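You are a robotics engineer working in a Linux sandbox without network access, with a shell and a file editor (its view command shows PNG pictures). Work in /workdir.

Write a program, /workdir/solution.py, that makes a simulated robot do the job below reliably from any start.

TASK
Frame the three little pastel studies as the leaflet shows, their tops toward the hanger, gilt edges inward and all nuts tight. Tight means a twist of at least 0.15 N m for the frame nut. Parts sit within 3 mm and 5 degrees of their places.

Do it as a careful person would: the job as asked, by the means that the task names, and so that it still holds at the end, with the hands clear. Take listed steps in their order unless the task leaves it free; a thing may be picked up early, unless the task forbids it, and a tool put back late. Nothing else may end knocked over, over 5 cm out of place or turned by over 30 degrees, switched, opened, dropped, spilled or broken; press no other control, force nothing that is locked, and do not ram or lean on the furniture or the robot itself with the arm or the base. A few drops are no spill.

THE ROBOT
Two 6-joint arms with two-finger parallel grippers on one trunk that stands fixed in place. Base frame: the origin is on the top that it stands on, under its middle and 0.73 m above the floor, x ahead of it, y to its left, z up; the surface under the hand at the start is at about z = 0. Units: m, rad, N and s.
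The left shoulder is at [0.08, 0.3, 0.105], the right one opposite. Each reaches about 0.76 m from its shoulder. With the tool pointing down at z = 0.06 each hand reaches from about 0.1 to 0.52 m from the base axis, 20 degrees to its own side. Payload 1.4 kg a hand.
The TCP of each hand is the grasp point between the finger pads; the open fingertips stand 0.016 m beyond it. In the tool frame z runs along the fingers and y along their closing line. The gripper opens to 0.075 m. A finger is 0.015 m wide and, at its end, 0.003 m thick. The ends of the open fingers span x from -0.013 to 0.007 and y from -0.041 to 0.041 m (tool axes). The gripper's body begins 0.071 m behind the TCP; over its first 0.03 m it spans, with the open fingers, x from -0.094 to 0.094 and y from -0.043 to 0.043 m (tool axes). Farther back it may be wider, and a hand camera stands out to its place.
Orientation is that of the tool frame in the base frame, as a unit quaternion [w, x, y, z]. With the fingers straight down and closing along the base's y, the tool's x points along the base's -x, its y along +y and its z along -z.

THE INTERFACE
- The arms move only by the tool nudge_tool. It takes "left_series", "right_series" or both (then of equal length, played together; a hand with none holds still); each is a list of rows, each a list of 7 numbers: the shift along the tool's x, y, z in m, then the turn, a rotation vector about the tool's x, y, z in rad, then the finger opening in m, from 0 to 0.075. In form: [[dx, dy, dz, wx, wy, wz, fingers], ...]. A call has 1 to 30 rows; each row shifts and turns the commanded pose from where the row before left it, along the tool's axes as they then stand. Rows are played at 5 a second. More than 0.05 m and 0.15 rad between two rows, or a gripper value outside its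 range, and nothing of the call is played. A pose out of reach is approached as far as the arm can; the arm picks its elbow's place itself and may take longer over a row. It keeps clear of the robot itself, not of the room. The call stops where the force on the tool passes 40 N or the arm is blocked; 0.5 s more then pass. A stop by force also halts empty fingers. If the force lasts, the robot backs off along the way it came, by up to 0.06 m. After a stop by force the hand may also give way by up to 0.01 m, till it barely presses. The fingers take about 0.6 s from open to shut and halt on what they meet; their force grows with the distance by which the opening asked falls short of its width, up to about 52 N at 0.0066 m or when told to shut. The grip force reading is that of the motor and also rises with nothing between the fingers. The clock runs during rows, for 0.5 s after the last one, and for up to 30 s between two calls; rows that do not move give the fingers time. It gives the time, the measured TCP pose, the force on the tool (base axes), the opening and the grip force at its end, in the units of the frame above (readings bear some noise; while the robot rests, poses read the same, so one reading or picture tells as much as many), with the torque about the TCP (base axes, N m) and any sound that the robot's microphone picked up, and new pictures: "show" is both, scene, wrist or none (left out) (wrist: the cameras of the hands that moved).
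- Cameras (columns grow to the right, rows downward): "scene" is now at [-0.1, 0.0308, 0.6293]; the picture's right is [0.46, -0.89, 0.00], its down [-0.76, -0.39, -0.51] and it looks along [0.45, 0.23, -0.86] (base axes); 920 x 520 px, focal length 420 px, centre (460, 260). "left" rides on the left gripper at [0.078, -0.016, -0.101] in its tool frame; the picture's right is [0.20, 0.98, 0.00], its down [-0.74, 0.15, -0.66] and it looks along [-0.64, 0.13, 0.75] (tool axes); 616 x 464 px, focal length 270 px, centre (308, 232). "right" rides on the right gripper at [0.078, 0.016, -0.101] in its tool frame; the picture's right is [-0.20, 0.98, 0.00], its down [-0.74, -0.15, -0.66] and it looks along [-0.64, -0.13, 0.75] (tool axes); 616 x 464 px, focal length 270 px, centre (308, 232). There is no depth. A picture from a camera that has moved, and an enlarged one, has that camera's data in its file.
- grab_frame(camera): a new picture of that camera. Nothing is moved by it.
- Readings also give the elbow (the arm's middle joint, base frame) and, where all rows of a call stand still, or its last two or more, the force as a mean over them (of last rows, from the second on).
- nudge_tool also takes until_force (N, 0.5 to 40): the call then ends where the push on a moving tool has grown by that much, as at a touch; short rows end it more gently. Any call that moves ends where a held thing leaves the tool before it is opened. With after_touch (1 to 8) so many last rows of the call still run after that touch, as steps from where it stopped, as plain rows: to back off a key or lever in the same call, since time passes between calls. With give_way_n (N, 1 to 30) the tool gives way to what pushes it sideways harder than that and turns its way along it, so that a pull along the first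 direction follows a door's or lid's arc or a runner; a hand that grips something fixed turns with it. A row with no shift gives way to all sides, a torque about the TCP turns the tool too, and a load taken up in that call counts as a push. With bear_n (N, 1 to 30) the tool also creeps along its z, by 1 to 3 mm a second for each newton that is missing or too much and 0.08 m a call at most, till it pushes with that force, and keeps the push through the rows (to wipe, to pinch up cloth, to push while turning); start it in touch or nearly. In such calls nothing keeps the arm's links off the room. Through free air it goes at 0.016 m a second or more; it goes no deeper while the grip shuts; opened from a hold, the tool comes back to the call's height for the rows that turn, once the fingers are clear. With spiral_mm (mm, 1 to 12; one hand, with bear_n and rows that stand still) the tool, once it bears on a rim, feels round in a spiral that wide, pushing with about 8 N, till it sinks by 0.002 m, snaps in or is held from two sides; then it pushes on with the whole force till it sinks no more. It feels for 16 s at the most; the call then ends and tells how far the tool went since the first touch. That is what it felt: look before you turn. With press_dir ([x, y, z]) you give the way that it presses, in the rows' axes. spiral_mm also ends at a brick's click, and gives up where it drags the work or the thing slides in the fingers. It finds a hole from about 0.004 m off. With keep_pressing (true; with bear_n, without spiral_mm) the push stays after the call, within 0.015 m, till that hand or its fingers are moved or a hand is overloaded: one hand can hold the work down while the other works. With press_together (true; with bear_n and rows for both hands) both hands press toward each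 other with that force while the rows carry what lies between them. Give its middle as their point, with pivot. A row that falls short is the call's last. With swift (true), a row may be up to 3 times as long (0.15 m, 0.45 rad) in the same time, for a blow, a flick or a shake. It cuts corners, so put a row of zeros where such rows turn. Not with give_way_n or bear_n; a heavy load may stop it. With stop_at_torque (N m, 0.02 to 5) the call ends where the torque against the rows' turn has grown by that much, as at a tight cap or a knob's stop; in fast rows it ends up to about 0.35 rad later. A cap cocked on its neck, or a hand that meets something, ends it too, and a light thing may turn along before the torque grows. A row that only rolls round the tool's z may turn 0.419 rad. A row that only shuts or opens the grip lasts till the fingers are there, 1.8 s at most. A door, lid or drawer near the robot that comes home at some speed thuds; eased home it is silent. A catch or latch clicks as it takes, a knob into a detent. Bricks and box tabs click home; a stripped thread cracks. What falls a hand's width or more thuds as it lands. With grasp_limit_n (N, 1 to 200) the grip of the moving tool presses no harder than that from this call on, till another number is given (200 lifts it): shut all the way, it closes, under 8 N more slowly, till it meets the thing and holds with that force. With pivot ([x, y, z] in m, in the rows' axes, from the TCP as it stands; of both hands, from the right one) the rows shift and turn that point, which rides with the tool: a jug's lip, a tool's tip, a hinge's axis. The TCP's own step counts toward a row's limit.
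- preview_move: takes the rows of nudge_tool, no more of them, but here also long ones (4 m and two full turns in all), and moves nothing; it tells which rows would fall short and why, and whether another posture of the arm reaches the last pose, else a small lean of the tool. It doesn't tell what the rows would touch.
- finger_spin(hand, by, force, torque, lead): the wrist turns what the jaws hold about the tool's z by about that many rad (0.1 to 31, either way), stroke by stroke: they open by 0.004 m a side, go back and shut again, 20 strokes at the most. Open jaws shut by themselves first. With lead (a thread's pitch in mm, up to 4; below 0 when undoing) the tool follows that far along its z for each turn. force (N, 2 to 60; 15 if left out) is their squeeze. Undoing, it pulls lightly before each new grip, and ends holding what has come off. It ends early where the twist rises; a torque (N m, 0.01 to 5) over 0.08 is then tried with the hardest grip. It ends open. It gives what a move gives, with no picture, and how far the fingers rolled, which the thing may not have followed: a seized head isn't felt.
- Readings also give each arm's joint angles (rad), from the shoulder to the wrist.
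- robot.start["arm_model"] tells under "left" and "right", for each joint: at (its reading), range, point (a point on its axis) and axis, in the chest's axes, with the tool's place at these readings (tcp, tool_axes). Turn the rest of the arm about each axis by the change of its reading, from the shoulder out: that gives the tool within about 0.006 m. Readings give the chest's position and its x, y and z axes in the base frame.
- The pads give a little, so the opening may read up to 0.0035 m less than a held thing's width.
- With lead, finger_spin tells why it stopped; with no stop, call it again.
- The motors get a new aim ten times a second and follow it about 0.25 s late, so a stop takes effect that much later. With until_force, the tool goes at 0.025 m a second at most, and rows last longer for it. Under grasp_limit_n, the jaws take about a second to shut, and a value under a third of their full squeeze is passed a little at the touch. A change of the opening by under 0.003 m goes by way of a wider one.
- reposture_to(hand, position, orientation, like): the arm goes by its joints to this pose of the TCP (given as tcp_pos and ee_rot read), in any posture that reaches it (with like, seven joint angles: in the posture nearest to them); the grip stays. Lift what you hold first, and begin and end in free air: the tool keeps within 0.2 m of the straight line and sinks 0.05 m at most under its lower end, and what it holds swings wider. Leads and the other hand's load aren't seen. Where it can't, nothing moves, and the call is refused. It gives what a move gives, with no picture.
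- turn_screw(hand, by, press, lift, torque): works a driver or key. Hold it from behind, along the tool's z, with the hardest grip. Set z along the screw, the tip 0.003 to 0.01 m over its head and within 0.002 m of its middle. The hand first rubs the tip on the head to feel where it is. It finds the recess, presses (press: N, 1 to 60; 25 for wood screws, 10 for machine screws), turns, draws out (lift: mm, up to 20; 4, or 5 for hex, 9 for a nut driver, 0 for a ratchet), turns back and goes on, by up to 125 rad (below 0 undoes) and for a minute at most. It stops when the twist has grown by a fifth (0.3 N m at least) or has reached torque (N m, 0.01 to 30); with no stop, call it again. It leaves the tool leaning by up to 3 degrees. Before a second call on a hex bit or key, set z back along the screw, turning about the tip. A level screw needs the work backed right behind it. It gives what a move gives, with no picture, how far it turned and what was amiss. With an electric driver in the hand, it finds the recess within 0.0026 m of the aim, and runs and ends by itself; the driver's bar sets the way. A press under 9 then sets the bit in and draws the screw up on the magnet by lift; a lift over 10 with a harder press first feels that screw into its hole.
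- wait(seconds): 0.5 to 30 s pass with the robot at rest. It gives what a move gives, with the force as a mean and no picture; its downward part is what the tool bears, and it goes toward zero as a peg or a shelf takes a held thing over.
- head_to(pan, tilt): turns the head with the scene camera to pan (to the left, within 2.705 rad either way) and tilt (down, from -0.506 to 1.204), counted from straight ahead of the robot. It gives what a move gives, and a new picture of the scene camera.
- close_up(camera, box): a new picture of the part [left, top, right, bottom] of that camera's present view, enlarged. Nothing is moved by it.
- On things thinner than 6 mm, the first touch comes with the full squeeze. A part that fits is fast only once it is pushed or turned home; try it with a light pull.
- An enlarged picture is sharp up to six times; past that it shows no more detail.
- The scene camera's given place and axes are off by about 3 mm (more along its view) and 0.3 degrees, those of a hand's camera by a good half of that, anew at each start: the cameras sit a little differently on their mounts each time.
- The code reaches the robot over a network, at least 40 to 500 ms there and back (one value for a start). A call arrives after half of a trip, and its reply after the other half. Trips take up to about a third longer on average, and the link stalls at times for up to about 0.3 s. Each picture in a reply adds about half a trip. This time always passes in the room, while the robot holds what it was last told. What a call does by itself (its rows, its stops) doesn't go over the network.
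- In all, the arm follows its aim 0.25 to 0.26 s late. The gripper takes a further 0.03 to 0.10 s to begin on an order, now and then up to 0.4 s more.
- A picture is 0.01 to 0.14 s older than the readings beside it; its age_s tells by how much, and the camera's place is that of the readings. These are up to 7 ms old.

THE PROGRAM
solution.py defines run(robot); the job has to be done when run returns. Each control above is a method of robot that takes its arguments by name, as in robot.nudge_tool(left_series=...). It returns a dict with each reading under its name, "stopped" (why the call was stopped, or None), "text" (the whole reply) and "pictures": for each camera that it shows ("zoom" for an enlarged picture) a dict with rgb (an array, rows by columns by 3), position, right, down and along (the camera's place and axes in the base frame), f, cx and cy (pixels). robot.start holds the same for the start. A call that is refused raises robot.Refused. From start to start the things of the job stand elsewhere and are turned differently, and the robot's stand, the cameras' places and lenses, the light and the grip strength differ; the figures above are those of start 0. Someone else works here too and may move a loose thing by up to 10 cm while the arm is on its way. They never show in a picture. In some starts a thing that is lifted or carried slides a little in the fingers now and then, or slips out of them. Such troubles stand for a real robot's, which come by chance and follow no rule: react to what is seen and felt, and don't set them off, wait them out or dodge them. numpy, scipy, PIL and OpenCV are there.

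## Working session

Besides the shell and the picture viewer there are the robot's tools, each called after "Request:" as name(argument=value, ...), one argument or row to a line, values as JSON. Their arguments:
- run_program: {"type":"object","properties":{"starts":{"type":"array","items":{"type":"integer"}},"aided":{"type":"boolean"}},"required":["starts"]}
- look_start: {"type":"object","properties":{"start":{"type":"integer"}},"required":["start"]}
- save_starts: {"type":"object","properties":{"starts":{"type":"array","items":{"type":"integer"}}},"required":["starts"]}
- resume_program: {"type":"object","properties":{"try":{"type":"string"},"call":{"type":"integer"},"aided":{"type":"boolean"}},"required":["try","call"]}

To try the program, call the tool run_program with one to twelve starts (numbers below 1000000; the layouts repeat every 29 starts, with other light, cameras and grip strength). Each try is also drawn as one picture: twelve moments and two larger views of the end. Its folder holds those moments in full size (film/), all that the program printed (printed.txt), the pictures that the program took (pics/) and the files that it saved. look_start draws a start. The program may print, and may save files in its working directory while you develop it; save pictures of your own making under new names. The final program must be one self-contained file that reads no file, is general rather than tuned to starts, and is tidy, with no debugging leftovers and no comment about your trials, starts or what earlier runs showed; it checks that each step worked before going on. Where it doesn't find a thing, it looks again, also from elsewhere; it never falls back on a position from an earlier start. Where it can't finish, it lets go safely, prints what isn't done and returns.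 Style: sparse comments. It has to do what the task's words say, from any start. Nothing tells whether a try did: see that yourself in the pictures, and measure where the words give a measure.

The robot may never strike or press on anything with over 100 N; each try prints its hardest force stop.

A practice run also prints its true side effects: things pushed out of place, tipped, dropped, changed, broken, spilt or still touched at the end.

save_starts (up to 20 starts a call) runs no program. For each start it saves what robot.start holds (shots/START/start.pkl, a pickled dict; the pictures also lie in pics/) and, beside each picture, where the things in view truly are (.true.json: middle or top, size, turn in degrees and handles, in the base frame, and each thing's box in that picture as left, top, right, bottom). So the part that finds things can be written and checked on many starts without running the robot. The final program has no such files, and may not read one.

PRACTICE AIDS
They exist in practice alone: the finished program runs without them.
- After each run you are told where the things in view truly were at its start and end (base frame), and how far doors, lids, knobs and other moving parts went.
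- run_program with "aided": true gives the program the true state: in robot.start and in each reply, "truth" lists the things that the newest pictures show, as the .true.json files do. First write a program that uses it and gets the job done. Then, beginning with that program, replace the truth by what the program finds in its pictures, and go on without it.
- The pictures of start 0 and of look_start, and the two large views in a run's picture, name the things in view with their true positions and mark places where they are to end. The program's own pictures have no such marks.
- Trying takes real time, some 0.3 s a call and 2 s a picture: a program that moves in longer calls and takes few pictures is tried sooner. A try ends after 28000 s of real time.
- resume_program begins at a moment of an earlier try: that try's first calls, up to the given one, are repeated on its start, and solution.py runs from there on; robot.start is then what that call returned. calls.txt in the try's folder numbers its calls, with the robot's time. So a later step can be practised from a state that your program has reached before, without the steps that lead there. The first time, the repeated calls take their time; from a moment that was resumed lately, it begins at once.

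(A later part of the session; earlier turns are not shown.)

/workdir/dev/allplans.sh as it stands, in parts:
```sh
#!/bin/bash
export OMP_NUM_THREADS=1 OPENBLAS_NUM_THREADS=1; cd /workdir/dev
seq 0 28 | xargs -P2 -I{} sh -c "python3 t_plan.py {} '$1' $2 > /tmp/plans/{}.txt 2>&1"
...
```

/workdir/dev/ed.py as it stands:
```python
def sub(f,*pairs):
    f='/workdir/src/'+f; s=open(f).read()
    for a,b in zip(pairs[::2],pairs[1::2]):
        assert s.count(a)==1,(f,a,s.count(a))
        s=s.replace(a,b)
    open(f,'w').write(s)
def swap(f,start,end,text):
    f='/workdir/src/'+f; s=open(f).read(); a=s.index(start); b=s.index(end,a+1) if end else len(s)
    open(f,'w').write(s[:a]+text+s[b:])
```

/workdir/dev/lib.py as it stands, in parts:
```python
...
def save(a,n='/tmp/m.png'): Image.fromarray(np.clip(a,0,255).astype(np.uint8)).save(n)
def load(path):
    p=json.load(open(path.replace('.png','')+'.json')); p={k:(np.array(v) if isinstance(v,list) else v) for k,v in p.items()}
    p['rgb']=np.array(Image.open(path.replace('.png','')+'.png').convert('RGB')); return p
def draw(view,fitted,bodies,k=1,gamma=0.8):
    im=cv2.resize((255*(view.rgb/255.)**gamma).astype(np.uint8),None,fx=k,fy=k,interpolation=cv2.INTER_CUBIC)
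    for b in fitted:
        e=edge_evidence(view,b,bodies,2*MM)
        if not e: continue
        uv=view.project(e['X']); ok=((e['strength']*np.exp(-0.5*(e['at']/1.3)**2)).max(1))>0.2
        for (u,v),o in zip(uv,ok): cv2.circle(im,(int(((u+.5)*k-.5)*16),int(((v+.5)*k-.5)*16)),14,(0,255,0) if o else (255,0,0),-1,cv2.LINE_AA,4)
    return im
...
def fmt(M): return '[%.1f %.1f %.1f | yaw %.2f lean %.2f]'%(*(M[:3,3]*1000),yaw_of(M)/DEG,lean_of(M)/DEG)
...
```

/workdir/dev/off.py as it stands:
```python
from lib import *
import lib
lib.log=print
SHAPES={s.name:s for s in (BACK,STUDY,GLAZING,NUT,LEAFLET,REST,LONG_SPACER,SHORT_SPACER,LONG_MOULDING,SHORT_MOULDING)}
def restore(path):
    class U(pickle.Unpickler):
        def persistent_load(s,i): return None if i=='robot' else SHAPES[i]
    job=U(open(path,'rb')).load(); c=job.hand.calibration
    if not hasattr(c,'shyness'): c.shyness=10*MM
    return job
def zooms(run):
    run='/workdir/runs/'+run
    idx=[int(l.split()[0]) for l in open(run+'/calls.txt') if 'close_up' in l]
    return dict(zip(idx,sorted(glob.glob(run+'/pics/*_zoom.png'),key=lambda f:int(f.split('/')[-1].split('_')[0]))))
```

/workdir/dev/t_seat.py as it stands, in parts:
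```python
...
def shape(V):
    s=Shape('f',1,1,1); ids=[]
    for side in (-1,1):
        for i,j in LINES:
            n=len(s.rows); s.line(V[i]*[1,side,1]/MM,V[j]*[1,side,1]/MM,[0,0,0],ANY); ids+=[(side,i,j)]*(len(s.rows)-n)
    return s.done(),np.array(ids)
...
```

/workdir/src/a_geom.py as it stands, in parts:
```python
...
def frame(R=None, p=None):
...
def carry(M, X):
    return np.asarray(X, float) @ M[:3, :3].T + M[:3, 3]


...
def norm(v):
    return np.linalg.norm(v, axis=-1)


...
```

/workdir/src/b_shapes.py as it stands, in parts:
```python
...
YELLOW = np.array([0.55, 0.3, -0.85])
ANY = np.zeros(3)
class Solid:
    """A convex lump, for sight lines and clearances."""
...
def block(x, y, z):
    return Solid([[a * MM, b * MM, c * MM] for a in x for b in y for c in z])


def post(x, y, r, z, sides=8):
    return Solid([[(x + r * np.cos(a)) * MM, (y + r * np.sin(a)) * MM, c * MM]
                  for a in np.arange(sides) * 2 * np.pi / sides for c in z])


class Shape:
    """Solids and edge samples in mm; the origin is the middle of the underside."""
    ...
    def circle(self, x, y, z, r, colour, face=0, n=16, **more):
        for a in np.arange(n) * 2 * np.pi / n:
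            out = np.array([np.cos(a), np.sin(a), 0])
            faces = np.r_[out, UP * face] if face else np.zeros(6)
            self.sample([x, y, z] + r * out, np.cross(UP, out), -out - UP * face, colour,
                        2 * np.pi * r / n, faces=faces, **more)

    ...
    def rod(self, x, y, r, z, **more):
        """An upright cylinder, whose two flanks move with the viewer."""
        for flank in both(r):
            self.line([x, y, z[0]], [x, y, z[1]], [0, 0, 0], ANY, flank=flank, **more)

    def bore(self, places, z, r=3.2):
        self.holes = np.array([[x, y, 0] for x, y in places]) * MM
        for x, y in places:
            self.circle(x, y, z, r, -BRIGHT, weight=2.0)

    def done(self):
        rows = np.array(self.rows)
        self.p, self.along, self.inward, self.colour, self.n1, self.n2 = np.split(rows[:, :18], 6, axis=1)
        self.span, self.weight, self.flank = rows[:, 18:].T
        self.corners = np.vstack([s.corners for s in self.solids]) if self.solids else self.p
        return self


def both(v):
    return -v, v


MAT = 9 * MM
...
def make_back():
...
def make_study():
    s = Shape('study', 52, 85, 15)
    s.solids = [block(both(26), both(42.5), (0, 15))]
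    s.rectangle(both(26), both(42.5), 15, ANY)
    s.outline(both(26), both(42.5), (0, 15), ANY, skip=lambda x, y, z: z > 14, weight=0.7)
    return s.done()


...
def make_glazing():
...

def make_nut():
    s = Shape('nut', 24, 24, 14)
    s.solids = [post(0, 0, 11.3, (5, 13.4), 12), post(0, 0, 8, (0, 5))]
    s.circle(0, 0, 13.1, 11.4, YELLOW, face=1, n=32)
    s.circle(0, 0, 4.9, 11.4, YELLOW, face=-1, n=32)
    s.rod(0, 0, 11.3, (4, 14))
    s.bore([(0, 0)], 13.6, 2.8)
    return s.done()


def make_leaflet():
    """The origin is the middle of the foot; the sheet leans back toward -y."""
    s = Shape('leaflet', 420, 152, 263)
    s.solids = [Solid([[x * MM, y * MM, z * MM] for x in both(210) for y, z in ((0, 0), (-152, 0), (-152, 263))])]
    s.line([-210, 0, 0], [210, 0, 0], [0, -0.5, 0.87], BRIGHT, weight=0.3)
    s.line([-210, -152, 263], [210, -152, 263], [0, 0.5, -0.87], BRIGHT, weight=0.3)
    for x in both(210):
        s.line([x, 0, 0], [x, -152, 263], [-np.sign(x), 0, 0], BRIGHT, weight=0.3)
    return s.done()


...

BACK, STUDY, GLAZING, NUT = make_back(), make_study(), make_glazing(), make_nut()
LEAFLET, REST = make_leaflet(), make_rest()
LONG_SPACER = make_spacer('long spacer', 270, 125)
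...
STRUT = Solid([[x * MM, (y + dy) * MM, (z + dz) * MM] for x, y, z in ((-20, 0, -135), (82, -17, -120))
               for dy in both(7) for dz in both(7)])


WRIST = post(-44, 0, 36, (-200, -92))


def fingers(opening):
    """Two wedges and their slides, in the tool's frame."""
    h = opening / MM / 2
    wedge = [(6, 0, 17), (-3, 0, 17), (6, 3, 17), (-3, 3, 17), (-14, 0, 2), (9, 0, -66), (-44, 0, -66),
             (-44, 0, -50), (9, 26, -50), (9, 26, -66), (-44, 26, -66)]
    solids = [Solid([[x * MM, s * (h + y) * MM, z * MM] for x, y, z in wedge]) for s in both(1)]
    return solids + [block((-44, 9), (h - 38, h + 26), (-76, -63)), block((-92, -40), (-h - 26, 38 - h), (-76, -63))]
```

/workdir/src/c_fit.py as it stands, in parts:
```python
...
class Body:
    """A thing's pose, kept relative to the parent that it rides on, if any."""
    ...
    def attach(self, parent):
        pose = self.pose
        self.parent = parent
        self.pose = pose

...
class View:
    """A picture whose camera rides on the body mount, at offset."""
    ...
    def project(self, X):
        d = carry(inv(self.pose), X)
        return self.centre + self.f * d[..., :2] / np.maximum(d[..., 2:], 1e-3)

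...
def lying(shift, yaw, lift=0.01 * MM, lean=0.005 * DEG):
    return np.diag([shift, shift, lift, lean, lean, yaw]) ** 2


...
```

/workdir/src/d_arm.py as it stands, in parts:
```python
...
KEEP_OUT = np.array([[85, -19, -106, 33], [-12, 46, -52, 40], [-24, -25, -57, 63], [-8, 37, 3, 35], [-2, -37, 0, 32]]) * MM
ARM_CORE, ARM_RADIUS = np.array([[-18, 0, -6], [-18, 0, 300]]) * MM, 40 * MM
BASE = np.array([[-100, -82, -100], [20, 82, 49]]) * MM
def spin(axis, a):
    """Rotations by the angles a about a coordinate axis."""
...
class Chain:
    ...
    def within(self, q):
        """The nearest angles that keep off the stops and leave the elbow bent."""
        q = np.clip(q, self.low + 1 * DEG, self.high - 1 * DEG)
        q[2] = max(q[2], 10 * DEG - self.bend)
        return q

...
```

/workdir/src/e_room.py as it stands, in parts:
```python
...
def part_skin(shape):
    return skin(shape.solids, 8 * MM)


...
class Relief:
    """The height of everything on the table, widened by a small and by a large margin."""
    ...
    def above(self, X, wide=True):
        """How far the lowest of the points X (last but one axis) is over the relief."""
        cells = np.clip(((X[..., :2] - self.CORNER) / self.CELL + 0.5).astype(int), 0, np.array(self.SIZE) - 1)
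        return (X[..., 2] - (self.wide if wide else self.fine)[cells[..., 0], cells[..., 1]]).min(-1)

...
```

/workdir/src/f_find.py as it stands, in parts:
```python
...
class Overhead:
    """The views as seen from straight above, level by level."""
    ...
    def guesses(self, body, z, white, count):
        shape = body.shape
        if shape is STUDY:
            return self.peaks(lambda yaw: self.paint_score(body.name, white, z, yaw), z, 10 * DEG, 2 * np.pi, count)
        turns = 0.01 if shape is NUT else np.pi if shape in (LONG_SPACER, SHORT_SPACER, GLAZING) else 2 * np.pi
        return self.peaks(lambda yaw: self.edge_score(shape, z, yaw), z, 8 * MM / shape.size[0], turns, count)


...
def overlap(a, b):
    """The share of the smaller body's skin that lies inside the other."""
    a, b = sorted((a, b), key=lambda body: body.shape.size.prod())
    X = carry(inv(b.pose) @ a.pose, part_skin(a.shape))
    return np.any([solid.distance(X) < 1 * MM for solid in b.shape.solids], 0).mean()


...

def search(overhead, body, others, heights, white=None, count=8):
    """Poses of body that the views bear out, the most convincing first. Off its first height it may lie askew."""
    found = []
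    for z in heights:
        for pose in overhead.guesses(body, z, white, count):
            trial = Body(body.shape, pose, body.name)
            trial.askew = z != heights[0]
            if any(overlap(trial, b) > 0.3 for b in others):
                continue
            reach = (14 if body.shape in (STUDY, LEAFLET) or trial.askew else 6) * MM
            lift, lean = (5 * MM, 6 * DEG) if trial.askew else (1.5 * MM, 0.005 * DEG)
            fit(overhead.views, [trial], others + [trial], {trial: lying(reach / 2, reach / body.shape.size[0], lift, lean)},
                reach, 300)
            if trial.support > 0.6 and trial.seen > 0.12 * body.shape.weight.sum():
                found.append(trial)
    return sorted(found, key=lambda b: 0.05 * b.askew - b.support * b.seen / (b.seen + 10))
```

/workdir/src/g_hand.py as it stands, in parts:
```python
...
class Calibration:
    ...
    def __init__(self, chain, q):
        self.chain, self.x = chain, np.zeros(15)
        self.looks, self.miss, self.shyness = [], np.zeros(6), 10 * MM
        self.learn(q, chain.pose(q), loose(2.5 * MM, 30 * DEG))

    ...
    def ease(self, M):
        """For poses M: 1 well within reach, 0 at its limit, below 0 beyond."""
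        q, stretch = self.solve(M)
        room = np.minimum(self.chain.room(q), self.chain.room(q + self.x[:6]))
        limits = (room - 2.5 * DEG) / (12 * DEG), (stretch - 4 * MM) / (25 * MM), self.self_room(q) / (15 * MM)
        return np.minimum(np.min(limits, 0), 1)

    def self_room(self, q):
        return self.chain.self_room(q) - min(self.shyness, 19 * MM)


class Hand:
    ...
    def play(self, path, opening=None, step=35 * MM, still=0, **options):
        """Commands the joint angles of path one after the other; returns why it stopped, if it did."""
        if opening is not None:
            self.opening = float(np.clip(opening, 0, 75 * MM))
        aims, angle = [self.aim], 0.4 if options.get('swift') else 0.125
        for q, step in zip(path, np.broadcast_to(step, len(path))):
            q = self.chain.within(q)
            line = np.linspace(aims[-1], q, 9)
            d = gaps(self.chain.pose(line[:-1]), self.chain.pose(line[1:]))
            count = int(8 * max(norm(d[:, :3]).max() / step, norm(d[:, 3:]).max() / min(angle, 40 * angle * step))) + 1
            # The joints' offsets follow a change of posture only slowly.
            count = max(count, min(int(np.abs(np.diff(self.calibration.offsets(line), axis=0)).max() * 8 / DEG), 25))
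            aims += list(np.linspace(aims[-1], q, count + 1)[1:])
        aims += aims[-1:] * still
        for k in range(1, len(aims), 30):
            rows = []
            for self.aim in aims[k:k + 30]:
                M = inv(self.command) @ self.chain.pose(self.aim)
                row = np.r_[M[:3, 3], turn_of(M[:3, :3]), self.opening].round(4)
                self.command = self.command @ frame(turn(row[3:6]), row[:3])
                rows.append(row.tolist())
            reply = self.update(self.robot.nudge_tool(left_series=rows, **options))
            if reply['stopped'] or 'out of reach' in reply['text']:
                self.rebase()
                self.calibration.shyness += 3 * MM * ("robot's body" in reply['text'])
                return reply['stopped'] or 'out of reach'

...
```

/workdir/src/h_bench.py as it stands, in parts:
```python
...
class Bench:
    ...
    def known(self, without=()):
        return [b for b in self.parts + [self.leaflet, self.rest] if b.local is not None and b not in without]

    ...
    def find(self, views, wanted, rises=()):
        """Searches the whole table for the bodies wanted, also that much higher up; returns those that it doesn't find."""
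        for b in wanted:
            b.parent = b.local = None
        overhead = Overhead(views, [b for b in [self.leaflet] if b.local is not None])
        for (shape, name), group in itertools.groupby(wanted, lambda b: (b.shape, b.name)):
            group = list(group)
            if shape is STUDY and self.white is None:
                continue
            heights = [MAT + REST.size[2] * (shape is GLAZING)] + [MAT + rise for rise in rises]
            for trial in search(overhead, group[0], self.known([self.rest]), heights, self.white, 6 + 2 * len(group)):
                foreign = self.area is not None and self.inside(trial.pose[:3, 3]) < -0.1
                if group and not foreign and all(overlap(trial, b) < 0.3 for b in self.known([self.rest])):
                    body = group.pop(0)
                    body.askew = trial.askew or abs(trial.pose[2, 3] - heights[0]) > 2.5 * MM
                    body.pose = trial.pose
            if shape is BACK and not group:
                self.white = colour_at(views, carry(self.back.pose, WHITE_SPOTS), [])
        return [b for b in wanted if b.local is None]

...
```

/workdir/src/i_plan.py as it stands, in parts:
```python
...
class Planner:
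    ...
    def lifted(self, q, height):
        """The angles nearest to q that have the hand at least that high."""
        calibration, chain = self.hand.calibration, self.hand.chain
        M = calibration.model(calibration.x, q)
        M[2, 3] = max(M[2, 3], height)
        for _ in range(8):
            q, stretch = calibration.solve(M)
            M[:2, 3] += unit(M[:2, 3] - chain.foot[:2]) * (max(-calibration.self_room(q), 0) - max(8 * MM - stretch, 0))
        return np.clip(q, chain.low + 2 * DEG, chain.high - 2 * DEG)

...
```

```bash
cd /workdir; cp -r src /workdir/src_049b; cat > dev/e1.py <<'E'
from ed import *
# shapes
swap('b_shapes.py','def make_nut():','def make_leaflet','''def make_nut(name, underside):
    s = Shape(name, 24, 24, 14)
    s.solids = [post(0, 0, 11.3, (5, 13.4), 12), post(0, 0, 8, (0, 5))]
    s.circle(0, 0, 13.1, 11.4, YELLOW, face=1, n=32)
    s.circle(0, 0, 4.9, 11.4, YELLOW, face=-1, n=32)
    s.rod(0, 0, 11.3, (4, 14))
    s.bore([(0, 0)], 13.6, 2.8)
    if underside:
        s.circle(0, 0, -0.2, 7.5, ANY, n=24)
        s.bore([(0, 0)], -0.2, 2.8)
    return s.done()


''')
sub('b_shapes.py',"BACK, STUDY, GLAZING, NUT = make_back(), make_study(), make_glazing(), make_nut()\n",
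"BACK, STUDY, GLAZING = make_back(), make_study(), make_glazing()\nNUT, TUMBLED_NUT = make_nut('nut', False), make_nut('tumbled nut', True)\n",
"for dy in both(7) for dz in both(7)])\n\n\nWRIST","for dy in both(7) for dz in both(7)])\nWRIST")
swap('b_shapes.py','def fingers(opening):',None,'''def fingers(opening):
    """Two wedges, their webs and their slides, in the tool's frame."""
    h = opening / MM / 2
    root = [(-50, 0, -35), (-50, 17, -35), (-50, 26, -50), (-50, 0, -66), (-50, 26, -66)]
    wedge = root + [(6, 0, 17), (-3, 0, 17), (6, 3, 17), (-3, 3, 17), (9, 0, -66), (9, 26, -50), (9, 26, -66)]
    web = root + [(-92, y, z) for y in (0, 26) for z in (-56, -66)]
    solids = [Solid([[x * MM, s * (h + y) * MM, z * MM] for x, y, z in lump]) for lump in (wedge, web) for s in both(1)]
    return solids + [block((-44, 9), (h - 38, h + 26), (-76, -63)), block((-92, -40), (-h - 26, 38 - h), (-76, -63))]
''')
# arm
sub('d_arm.py',"* MM, 40 * MM","* MM, 52 * MM","10 * DEG - self.bend","14 * DEG - self.bend")
sub('g_hand.py',"self.looks, self.miss, self.shyness = [], np.zeros(6), 10 * MM","self.looks, self.miss, self.shunned = [], np.zeros(6), []",
"(stretch - 4 * MM) / (25 * MM), self.self_room(q) / (15 * MM)","(stretch - 6 * MM) / (25 * MM), self.self_room(q) / (20 * MM)",
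"        return self.chain.self_room(q) - min(self.shyness, 19 * MM)\n",
'''        """The hand's room toward the robot itself, less near the postures in which the robot has refused to go on."""
        return self.chain.self_room(q) - 10 * MM - sum(15 * MM * np.exp(-norm(q - bad) ** 2 / 0.3) for bad in self.shunned)
''',
'''                self.calibration.shyness += 3 * MM * ("robot's body" in reply['text'])\n''',
'''                self.calibration.shunned += [self.q] * ("robot's body" in reply['text'])\n''')
sub('i_plan.py',"max(8 * MM - stretch, 0)","max(9 * MM - stretch, 0)")
# search
swap('f_find.py','def search(',None,'''def resting(shape, R, middle, floor):
    """The pose with the axes R that stands on floor, with the shape's middle over the given one."""
    X = shape.corners @ R.T
    return frame(R, np.r_[middle[:2] - (R @ shape.size * [1, 1, 0] if False else R @ (shape.size * UP / 2))[:2], floor - X[:, 2].min()])


def conviction(body):
    return body.support * body.seen / (body.seen + 0.15 * body.shape.weight.sum()) - 0.05 * body.askew


def tumbled(views, nut, others):
    """The best fit at the nut's place of one that lies on its head, its rim or its hub's edge."""
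    trials = []
    for yaw, lean in [(0, 180)] + list(itertools.product(range(0, 360, 30), (57, 90))):
        R = spin(2, yaw * DEG) @ spin(1, lean * DEG)
        trial = Body(TUMBLED_NUT, resting(NUT, R, nut.pose[:3, 3], nut.pose[2, 3]), nut.name)
        fit(views, [trial], others + [trial], {trial: lying(4 * MM, 10 * DEG)}, 8 * MM, 100)
        trials.append(trial)
    best = max(trials, key=conviction)
    best.askew = True
    return best


def search(overhead, body, others, heights, white=None, count=8):
    """Poses of body that the views bear out, the most convincing first. Off its first height it may lie askew."""
    found, relief = [], Relief(others)
    for z in heights:
        for pose in overhead.guesses(body, z, white, count):
            trial = Body(body.shape, pose, body.name)
            trial.askew = z != heights[0]
            afloat = lambda: trial.askew and relief.above(carry(trial.pose, part_skin(body.shape)), False) > 5 * MM
            if any(overlap(trial, b) > 0.3 for b in others) or afloat():
                continue
            reach = (14 if body.shape in (STUDY, LEAFLET) or trial.askew else 6) * MM
            lift, lean = (5 * MM, 6 * DEG) if trial.askew else (1.5 * MM, 0.005 * DEG)
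            fit(overhead.views, [trial], others + [trial], {trial: lying(reach / 2, reach / body.shape.size[0], lift, lean)},
                reach, 300)
            if afloat():
                continue
            found.append(trial)
            if body.shape is NUT and len(heights) > 1 and 0.4 < trial.support < 0.93:
                found.append(tumbled(overhead.views, trial, others))
    found = [b for b in found if b.support > 0.6 and b.seen > 0.12 * body.shape.weight.sum()]
    return sorted(found, key=conviction, reverse=True)
''')
sub('f_find.py',"(R @ shape.size * [1, 1, 0] if False else R @ (shape.size * UP / 2))[:2]","R[:2, 2] * shape.size[2] / 2")
sub('h_bench.py',"            b.parent = b.local = None\n","            b.parent, b.local, b.shape = None, None, NUT if b.shape is TUMBLED_NUT else b.shape\n",
"                    body.pose = trial.pose\n","                    body.shape, body.pose = trial.shape, trial.pose\n")
E
python3 dev/e1.py && sed -i 's/SHAPES={s.name:s for s in (BACK,/SHAPES={s.name:s for s in (TUMBLED_NUT,BACK,/; s/c.shyness=10\*MM/c.shunned=[]/; s/hasattr(c,.shyness.)/hasattr(c,"shunned")/' dev/dbg.py dev/off.py && cat > /tmp/t46.py <<'E'
import sys; sys.path.insert(0,'/workdir/dev')
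from off import *
j=restore('/workdir/runs/049_start46/ck_634.pkl'); b=j.bench; z=zooms('049_start46')
views=[View(load(z[k]),b.head) for k in (637,638,639)]
nut=b.held; nut.attach(None); nut.local=None; b.held=None
t=time.process_time()
ov=Overhead(views,[b.leaflet])
for tr in search(ov,nut,b.known([b.rest]),MAT+np.array([0,10,20,33,47])*MM,b.white,8): print(tr.shape.name,fmt(tr.pose),'%.2f %d %.2f'%(tr.support,tr.seen,conviction(tr)))
print(time.process_time()-t)
print(b.find(views,[nut],np.array([10,20,33,47])*MM),nut.shape.name,fmt(nut.pose))
ims=[]
for v in views[:2]:
    c=(v.project(nut.pose[:3,3])*8).astype(int); im=np.pad(draw(v,[nut],b.known(),8),((200,200),(200,200),(0,0)))
    ims.append(im[c[1]:c[1]+400,c[0]:c[0]+400])
save(np.hstack(ims))
E
python3 /tmp/t46.py
```

```text
nut [264.6 319.3 18.1 | yaw 2.12 lean 1.16] 0.99 56 0.73
nut [679.1 219.8 17.8 | yaw -0.84 lean 1.63] 1.00 50 0.72
tumbled nut [318.7 353.6 22.0 | yaw 137.84 lean 180.00] 0.95 71 0.66
nut [315.9 351.2 8.6 | yaw -0.74 lean 0.00] 0.77 52 0.59
nut [737.3 219.4 18.5 | yaw -0.56 lean 1.71] 1.00 26 0.58
tumbled nut [275.1 138.9 64.5 | yaw 25.89 lean 57.00] 0.64 75 0.44
tumbled nut [304.4 157.7 49.3 | yaw -59.22 lean 57.00] 0.69 58 0.44
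tumbled nut [294.2 165.8 52.3 | yaw -24.55 lean 90.00] 0.62 60 0.40
tumbled nut [283.3 152.0 47.4 | yaw 20.20 lean 57.00] 0.66 47 0.39
8.769071034
[] nut [679.1 219.8 17.8 | yaw -0.84 lean 1.63]
```

View /tmp/m.png

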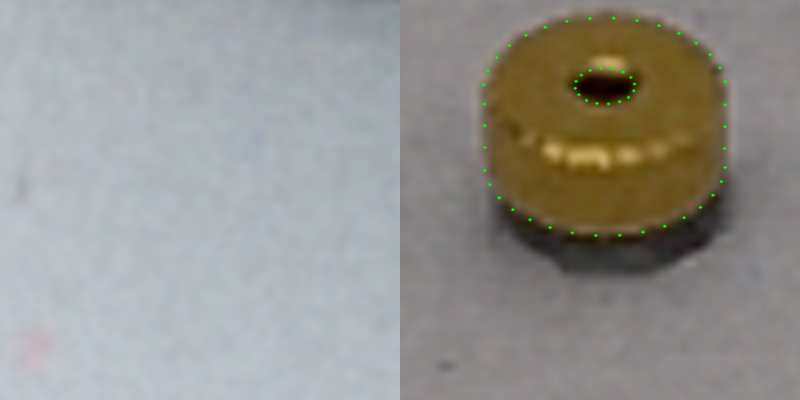

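```bash
cd /workdir; wc -l src/*; cat src/a_geom.py src/b_shapes.py
```

```text
   104 src/a_geom.py
   233 src/b_shapes.py
   223 src/c_fit.py
    89 src/d_arm.py
    72 src/e_room.py
   164 src/f_find.py
   177 src/g_hand.py
   203 src/h_bench.py
   405 src/i_plan.py
   482 src/j_job.py
  2152 total
"""Frames three pastel studies with the left arm, guided by the scene and hand cameras."""
import contextlib
import functools
import itertools

import cv2
import numpy as np
from scipy.linalg import block_diag
from scipy.spatial import ConvexHull
from scipy.spatial.transform import Rotation

MM = 0.001
DEG = np.pi / 180
UP = np.array([0.0, 0.0, 1.0])


# ---------------------------------------------------------------- rigid motions

def turn(v):
    return cv2.Rodrigues(np.array(v, float))[0]


def turn_of(R):
    return Rotation.from_matrix(R).as_rotvec()


def about_z(a):
    return turn([0, 0, a])


def frame(R=None, p=None):
    M = np.eye(4)
    if R is not None:
        M[:3, :3] = R
    if p is not None:
        M[:3, 3] = p
    return M


def inv(M):
    return frame(M[:3, :3].T, -M[:3, :3].T @ M[:3, 3])


def carry(M, X):
    return np.asarray(X, float) @ M[:3, :3].T + M[:3, 3]


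def square(R):
    U, _, V = np.linalg.svd(R)
    return U @ V


def flat(x, y, z, yaw=0.0):
    return frame(about_z(yaw), [x, y, z])


def yaw_of(M):
    return np.arctan2(M[1, 0] - M[0, 1], M[0, 0] + M[1, 1])


def lean_of(M):
    return np.arccos(np.clip(M[2, 2], -1, 1))


def wrap(a):
    return (a + np.pi) % (2 * np.pi) - np.pi


def moved(M, d):
    """M shifted by d[:3] and turned about its own origin by d[3:], in base axes."""
    d = np.asarray(d, float)
    return frame(turn(d[3:]) @ M[:3, :3] if len(d) > 3 else M[:3, :3], M[:3, 3] + d[:3])


def gap(A, B):
    """The d for which moved(A, d) is B."""
    return np.r_[B[:3, 3] - A[:3, 3], turn_of(B[:3, :3] @ A[:3, :3].T)]


def raised(M, h):
    M = np.array(M)
    M[..., 2, 3] += h
    return M


def swung(M, v, centre):
    """M turned by the rotation vector v about the point centre."""
    R = turn(v)
    return frame(R, centre - R @ centre) @ M


def between(A, B, step=0.015):
    """Poses along the straight way from A to B, without A."""
    d = gap(A, B)
    count = int(max(norm(d[:3]), norm(d[3:]) * 0.15) / step) + 1
    return np.array([moved(A, d * (k + 1) / count) for k in range(count)])


def norm(v):
    return np.linalg.norm(v, axis=-1)


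def unit(v):
    return v / np.maximum(norm(v), 1e-12)[..., None]
# ---------------------------------------------------------------- shapes of the parts

BRIGHT = np.array([0.33, 0.34, 0.33])
YELLOW = np.array([0.55, 0.3, -0.85])
ANY = np.zeros(3)


class Solid:
    """A convex lump, for sight lines and clearances."""

    def __init__(self, corners):
        self.corners = np.array(corners, float)
        planes = ConvexHull(self.corners).equations
        self.planes = planes[np.unique(planes.round(5), axis=0, return_index=True)[1]]

    def hides(self, eye, X, slack=-0.3 * MM):
        n, d = self.planes[:, :3], self.planes[:, 3] - slack
        a, b = eye @ n.T + d, X @ n.T + d
        t = a / np.where(np.abs(a - b) < 1e-12, 1e-12, a - b)
        enter = np.where((a > 0) & (b <= 0), t, 0).max(1)
        leave = np.where((a <= 0) & (b > 0), t, 1).min(1)
        return (enter < leave) & ~((a > 0) & (b > 0)).any(1)

    def distance(self, X):
        return (X @ self.planes[:, :3].T + self.planes[:, 3]).max(-1)


def block(x, y, z):
    return Solid([[a * MM, b * MM, c * MM] for a in x for b in y for c in z])


def post(x, y, r, z, sides=8):
    return Solid([[(x + r * np.cos(a)) * MM, (y + r * np.sin(a)) * MM, c * MM]
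                  for a in np.arange(sides) * 2 * np.pi / sides for c in z])


class Shape:
    """Solids and edge samples in mm; the origin is the middle of the underside."""

    def __init__(self, name, length, width, height):
        self.name = name
        self.size = np.array([length, width, height]) * MM
        self.solids, self.rows, self.holes = [], [], np.zeros((0, 3))

    def sample(self, p, along, inward, colour, span, faces=(0, 0, 0, 0, 0, 0), weight=1.0, flank=0.0):
        self.rows.append(np.r_[np.array(p) * MM, along, inward, colour, faces, span * MM, weight, flank * MM])

    def line(self, a, b, inward, colour, **more):
        a, b = np.array(a, float), np.array(b, float)
        n = max(2, int(norm(b - a) / (3 if norm(b - a) < 40 else 5)))
        for k in range(n):
            self.sample(a + (b - a) * (k + 1) / (n + 1), unit(b - a), inward, colour, norm(b - a) / n, **more)

    def rectangle(self, x, y, z, colour, **more):
        for k, s in enumerate((1, -1)):
            self.line([x[0], y[k], z], [x[1], y[k], z], [0, s, 0], colour, **more)
            self.line([x[k], y[0], z], [x[k], y[1], z], [s, 0, 0], colour, **more)

    def circle(self, x, y, z, r, colour, face=0, n=16, **more):
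        for a in np.arange(n) * 2 * np.pi / n:
            out = np.array([np.cos(a), np.sin(a), 0])
            faces = np.r_[out, UP * face] if face else np.zeros(6)
            self.sample([x, y, z] + r * out, np.cross(UP, out), -out - UP * face, colour,
                        2 * np.pi * r / n, faces=faces, **more)

    def outline(self, x, y, z, colour, skip=None, **more):
        """The edges of a block, counted only where they bound its silhouette."""
        span, axes = np.array([x, y, z], float), np.eye(3)
        for k in range(3):
            i, j = (k + 1) % 3, (k + 2) % 3
            for u in (0, 1):
                for v in (0, 1):
                    a, b = np.zeros(3), np.zeros(3)
                    a[k], b[k] = span[k]
                    a[i] = b[i] = span[i, u]
                    a[j] = b[j] = span[j, v]
                    if skip is None or not skip(*(a + b) / 2):
                        n1, n2 = axes[i] * (2 * u - 1), axes[j] * (2 * v - 1)
                        self.line(a, b, -n1 - n2, colour, faces=np.r_[n1, n2], **more)

    def rod(self, x, y, r, z, **more):
        """An upright cylinder, whose two flanks move with the viewer."""
        for flank in both(r):
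            self.line([x, y, z[0]], [x, y, z[1]], [0, 0, 0], ANY, flank=flank, **more)

    def bore(self, places, z, r=3.2):
        self.holes = np.array([[x, y, 0] for x, y in places]) * MM
        for x, y in places:
            self.circle(x, y, z, r, -BRIGHT, weight=2.0)

    def done(self):
        rows = np.array(self.rows)
        self.p, self.along, self.inward, self.colour, self.n1, self.n2 = np.split(rows[:, :18], 6, axis=1)
        self.span, self.weight, self.flank = rows[:, 18:].T
        self.corners = np.vstack([s.corners for s in self.solids]) if self.solids else self.p
        return self


def both(v):
    return -v, v


MAT = 9 * MM
BOARD, POCKET_DEPTH, STUD_TOP, THREAD_END, PIN_TOP = 12, 3, 60, 41, 26
STUDS = [(x, y) for x in both(125) for y in both(68)]
PINS = [(x, y) for x in both(125) for y in both(35)]
POCKETS = {'pear': -74, 'birch': 0, 'hill': 74}


def make_back():
    s = Shape('back', 270, 156, BOARD)
    s.solids = [block(both(135), both(78), (0, BOARD - POCKET_DEPTH))]
    s.solids += [post(x, y, 2.4, (BOARD, STUD_TOP), 6) for x, y in STUDS]
    s.solids += [post(x, y, 2.4, (BOARD, PIN_TOP), 6) for x, y in PINS]
    s.solids += [post(0, -90, 12, (0, 6))]
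    s.circle(0, -90, 4, 12, YELLOW)
    for x, y in STUDS:
        s.rod(x, y, 2.5, (BOARD + 2, STUD_TOP - 2))
    s.rectangle(both(135), both(78), BOARD, BRIGHT)
    for x in POCKETS.values():
        s.rectangle((x - 26.7, x + 26.7), both(43.2), BOARD, -BRIGHT, weight=0.7)
    return s.done()


def make_study():
    s = Shape('study', 52, 85, 15)
    s.solids = [block(both(26), both(42.5), (0, 15))]
    s.rectangle(both(26), both(42.5), 15, ANY)
    s.outline(both(26), both(42.5), (0, 15), ANY, skip=lambda x, y, z: z > 14, weight=0.7)
    return s.done()


def make_spacer(name, length, hole):
    s = Shape(name, length, 20, 18)
    s.solids = [block(both(length / 2), both(10), (0, 18))]
    s.rectangle(both(length / 2), both(10), 18, BRIGHT)
    s.bore([(x, 0) for x in both(hole)], 18)
    return s.done()


def make_moulding(name, length, hole, lap):
    """lap is the height range of the halved ends; the gilt strip lies toward +y."""
    s = Shape(name, length, 28, 14)
    mid = length / 2 - 29
    s.solids = [block(both(mid), both(14), (0, 14)), block(both(length / 2), both(14), lap)]
    s.outline(both(mid), both(14), (0, 14), -BRIGHT, skip=lambda x, y, z: abs(x) > 1 or y > 0 and z > 13)
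    for ends in ((-length / 2, -mid), (mid, length / 2)):
        s.outline(ends, both(14), lap, -BRIGHT, skip=lambda x, y, z: abs(x) < mid + 1)
    s.outline(both(mid), (9, 14.2), (11.2, 14), YELLOW, skip=lambda x, y, z: y < 14 or abs(x) > 1, weight=1.5)
    s.line([-mid, 8.7, 14], [mid, 8.7, 14], [0, 1, 0], YELLOW, weight=1.5)
    for x in both(mid):
        s.line([x, 9, 14], [x, 14, 14], [-np.sign(x), 0, 0], YELLOW, weight=1.5)
    s.bore([(x, 0) for x in both(hole)], lap[1])
    return s.done()


def make_glazing():
    s = Shape('glazing', 270, 156, 3)
    s.solids = [block(both(135), both(78), (0, 3))]
    for x, y in STUDS:
        s.circle(x, y, 3, 6, BRIGHT, n=24, weight=2.0)
    s.bore(STUDS, 3)
    return s.done()


def make_nut(name, underside):
    s = Shape(name, 24, 24, 14)
    s.solids = [post(0, 0, 11.3, (5, 13.4), 12), post(0, 0, 8, (0, 5))]
    s.circle(0, 0, 13.1, 11.4, YELLOW, face=1, n=32)
    s.circle(0, 0, 4.9, 11.4, YELLOW, face=-1, n=32)
    s.rod(0, 0, 11.3, (4, 14))
    s.bore([(0, 0)], 13.6, 2.8)
    if underside:
        s.circle(0, 0, -0.2, 7.5, ANY, n=24)
        s.bore([(0, 0)], -0.2, 2.8)
    return s.done()


def make_leaflet():
    """The origin is the middle of the foot; the sheet leans back toward -y."""
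    s = Shape('leaflet', 420, 152, 263)
    s.solids = [Solid([[x * MM, y * MM, z * MM] for x in both(210) for y, z in ((0, 0), (-152, 0), (-152, 263))])]
    s.line([-210, 0, 0], [210, 0, 0], [0, -0.5, 0.87], BRIGHT, weight=0.3)
    s.line([-210, -152, 263], [210, -152, 263], [0, 0.5, -0.87], BRIGHT, weight=0.3)
    for x in both(210):
        s.line([x, 0, 0], [x, -152, 263], [-np.sign(x), 0, 0], BRIGHT, weight=0.3)
    return s.done()


def make_rest():
    s = Shape('rest', 160, 70, 26)
    for x, y, z in (((-80, -60), both(35), (0, 26)), ((60, 80), both(35), (0, 26)), (both(60), both(15), (0, 12))):
        s.solids.append(block(x, y, z))
        s.outline(x, y, z, YELLOW, skip=lambda x, y, z: abs(x) == 60 and z < 20, weight=0.6)
    return s.done()


def make_finger_outline():
    """The edges of the open fingers that the hand's camera sees, in the tool's frame."""
    s = Shape('fingers', 0, 0, 0)
    for chain in ([[5.9, 40.4, 14.2], [7.2, 44.5, -13.6], [5.0, 62.8, -51.3], [-0.7, 67.4, -61.2]],
                  [[5.8, 37.9, 16.4], [-6.5, 37.2, 13.9], [-49.7, 39.6, -34.4]]):
        for side in both(1):
            for a, b in zip(chain, chain[1:]):
                s.line(np.multiply(a, [1, side, 1]), np.multiply(b, [1, side, 1]), [0, 0, 0], ANY)
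    return s.done()


BACK, STUDY, GLAZING = make_back(), make_study(), make_glazing()
NUT, TUMBLED_NUT = make_nut('nut', False), make_nut('tumbled nut', True)
LEAFLET, REST = make_leaflet(), make_rest()
LONG_SPACER = make_spacer('long spacer', 270, 125)
SHORT_SPACER = make_spacer('short spacer', 114, 35)
LONG_MOULDING = make_moulding('long moulding', 278, 125, (0, 7))
SHORT_MOULDING = make_moulding('short moulding', 164, 68, (7, 14))

PALM = block((-84, -4), both(45), (-92, -66))
LENS = Solid([np.array([0.085, -0.0175, -0.109]) + 0.016 * (a * np.array([0.2, 0.98, 0])
              + b * np.array([-0.74, 0.15, -0.66]) + 0.6 * c * np.array([-0.64, 0.13, 0.75]))
              for a in both(1) for b in both(1) for c in both(1)])
STRUT = Solid([[x * MM, (y + dy) * MM, (z + dz) * MM] for x, y, z in ((-20, 0, -135), (82, -17, -120))
               for dy in both(7) for dz in both(7)])
WRIST = post(-44, 0, 36, (-200, -92))


def fingers(opening):
    """Two wedges, their webs and their slides, in the tool's frame."""
    h = opening / MM / 2
    root = [(-50, 0, -35), (-50, 17, -35), (-50, 26, -50), (-50, 0, -66), (-50, 26, -66)]
    wedge = root + [(6, 0, 17), (-3, 0, 17), (6, 3, 17), (-3, 3, 17), (9, 0, -66), (9, 26, -50), (9, 26, -66)]
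    web = root + [(-92, y, z) for y in (0, 26) for z in (-56, -66)]
    solids = [Solid([[x * MM, s * (h + y) * MM, z * MM] for x, y, z in lump]) for lump in (wedge, web) for s in both(1)]
    return solids + [block((-44, 9), (h - 38, h + 26), (-76, -63)), block((-92, -40), (-h - 26, 38 - h), (-76, -63))]
```

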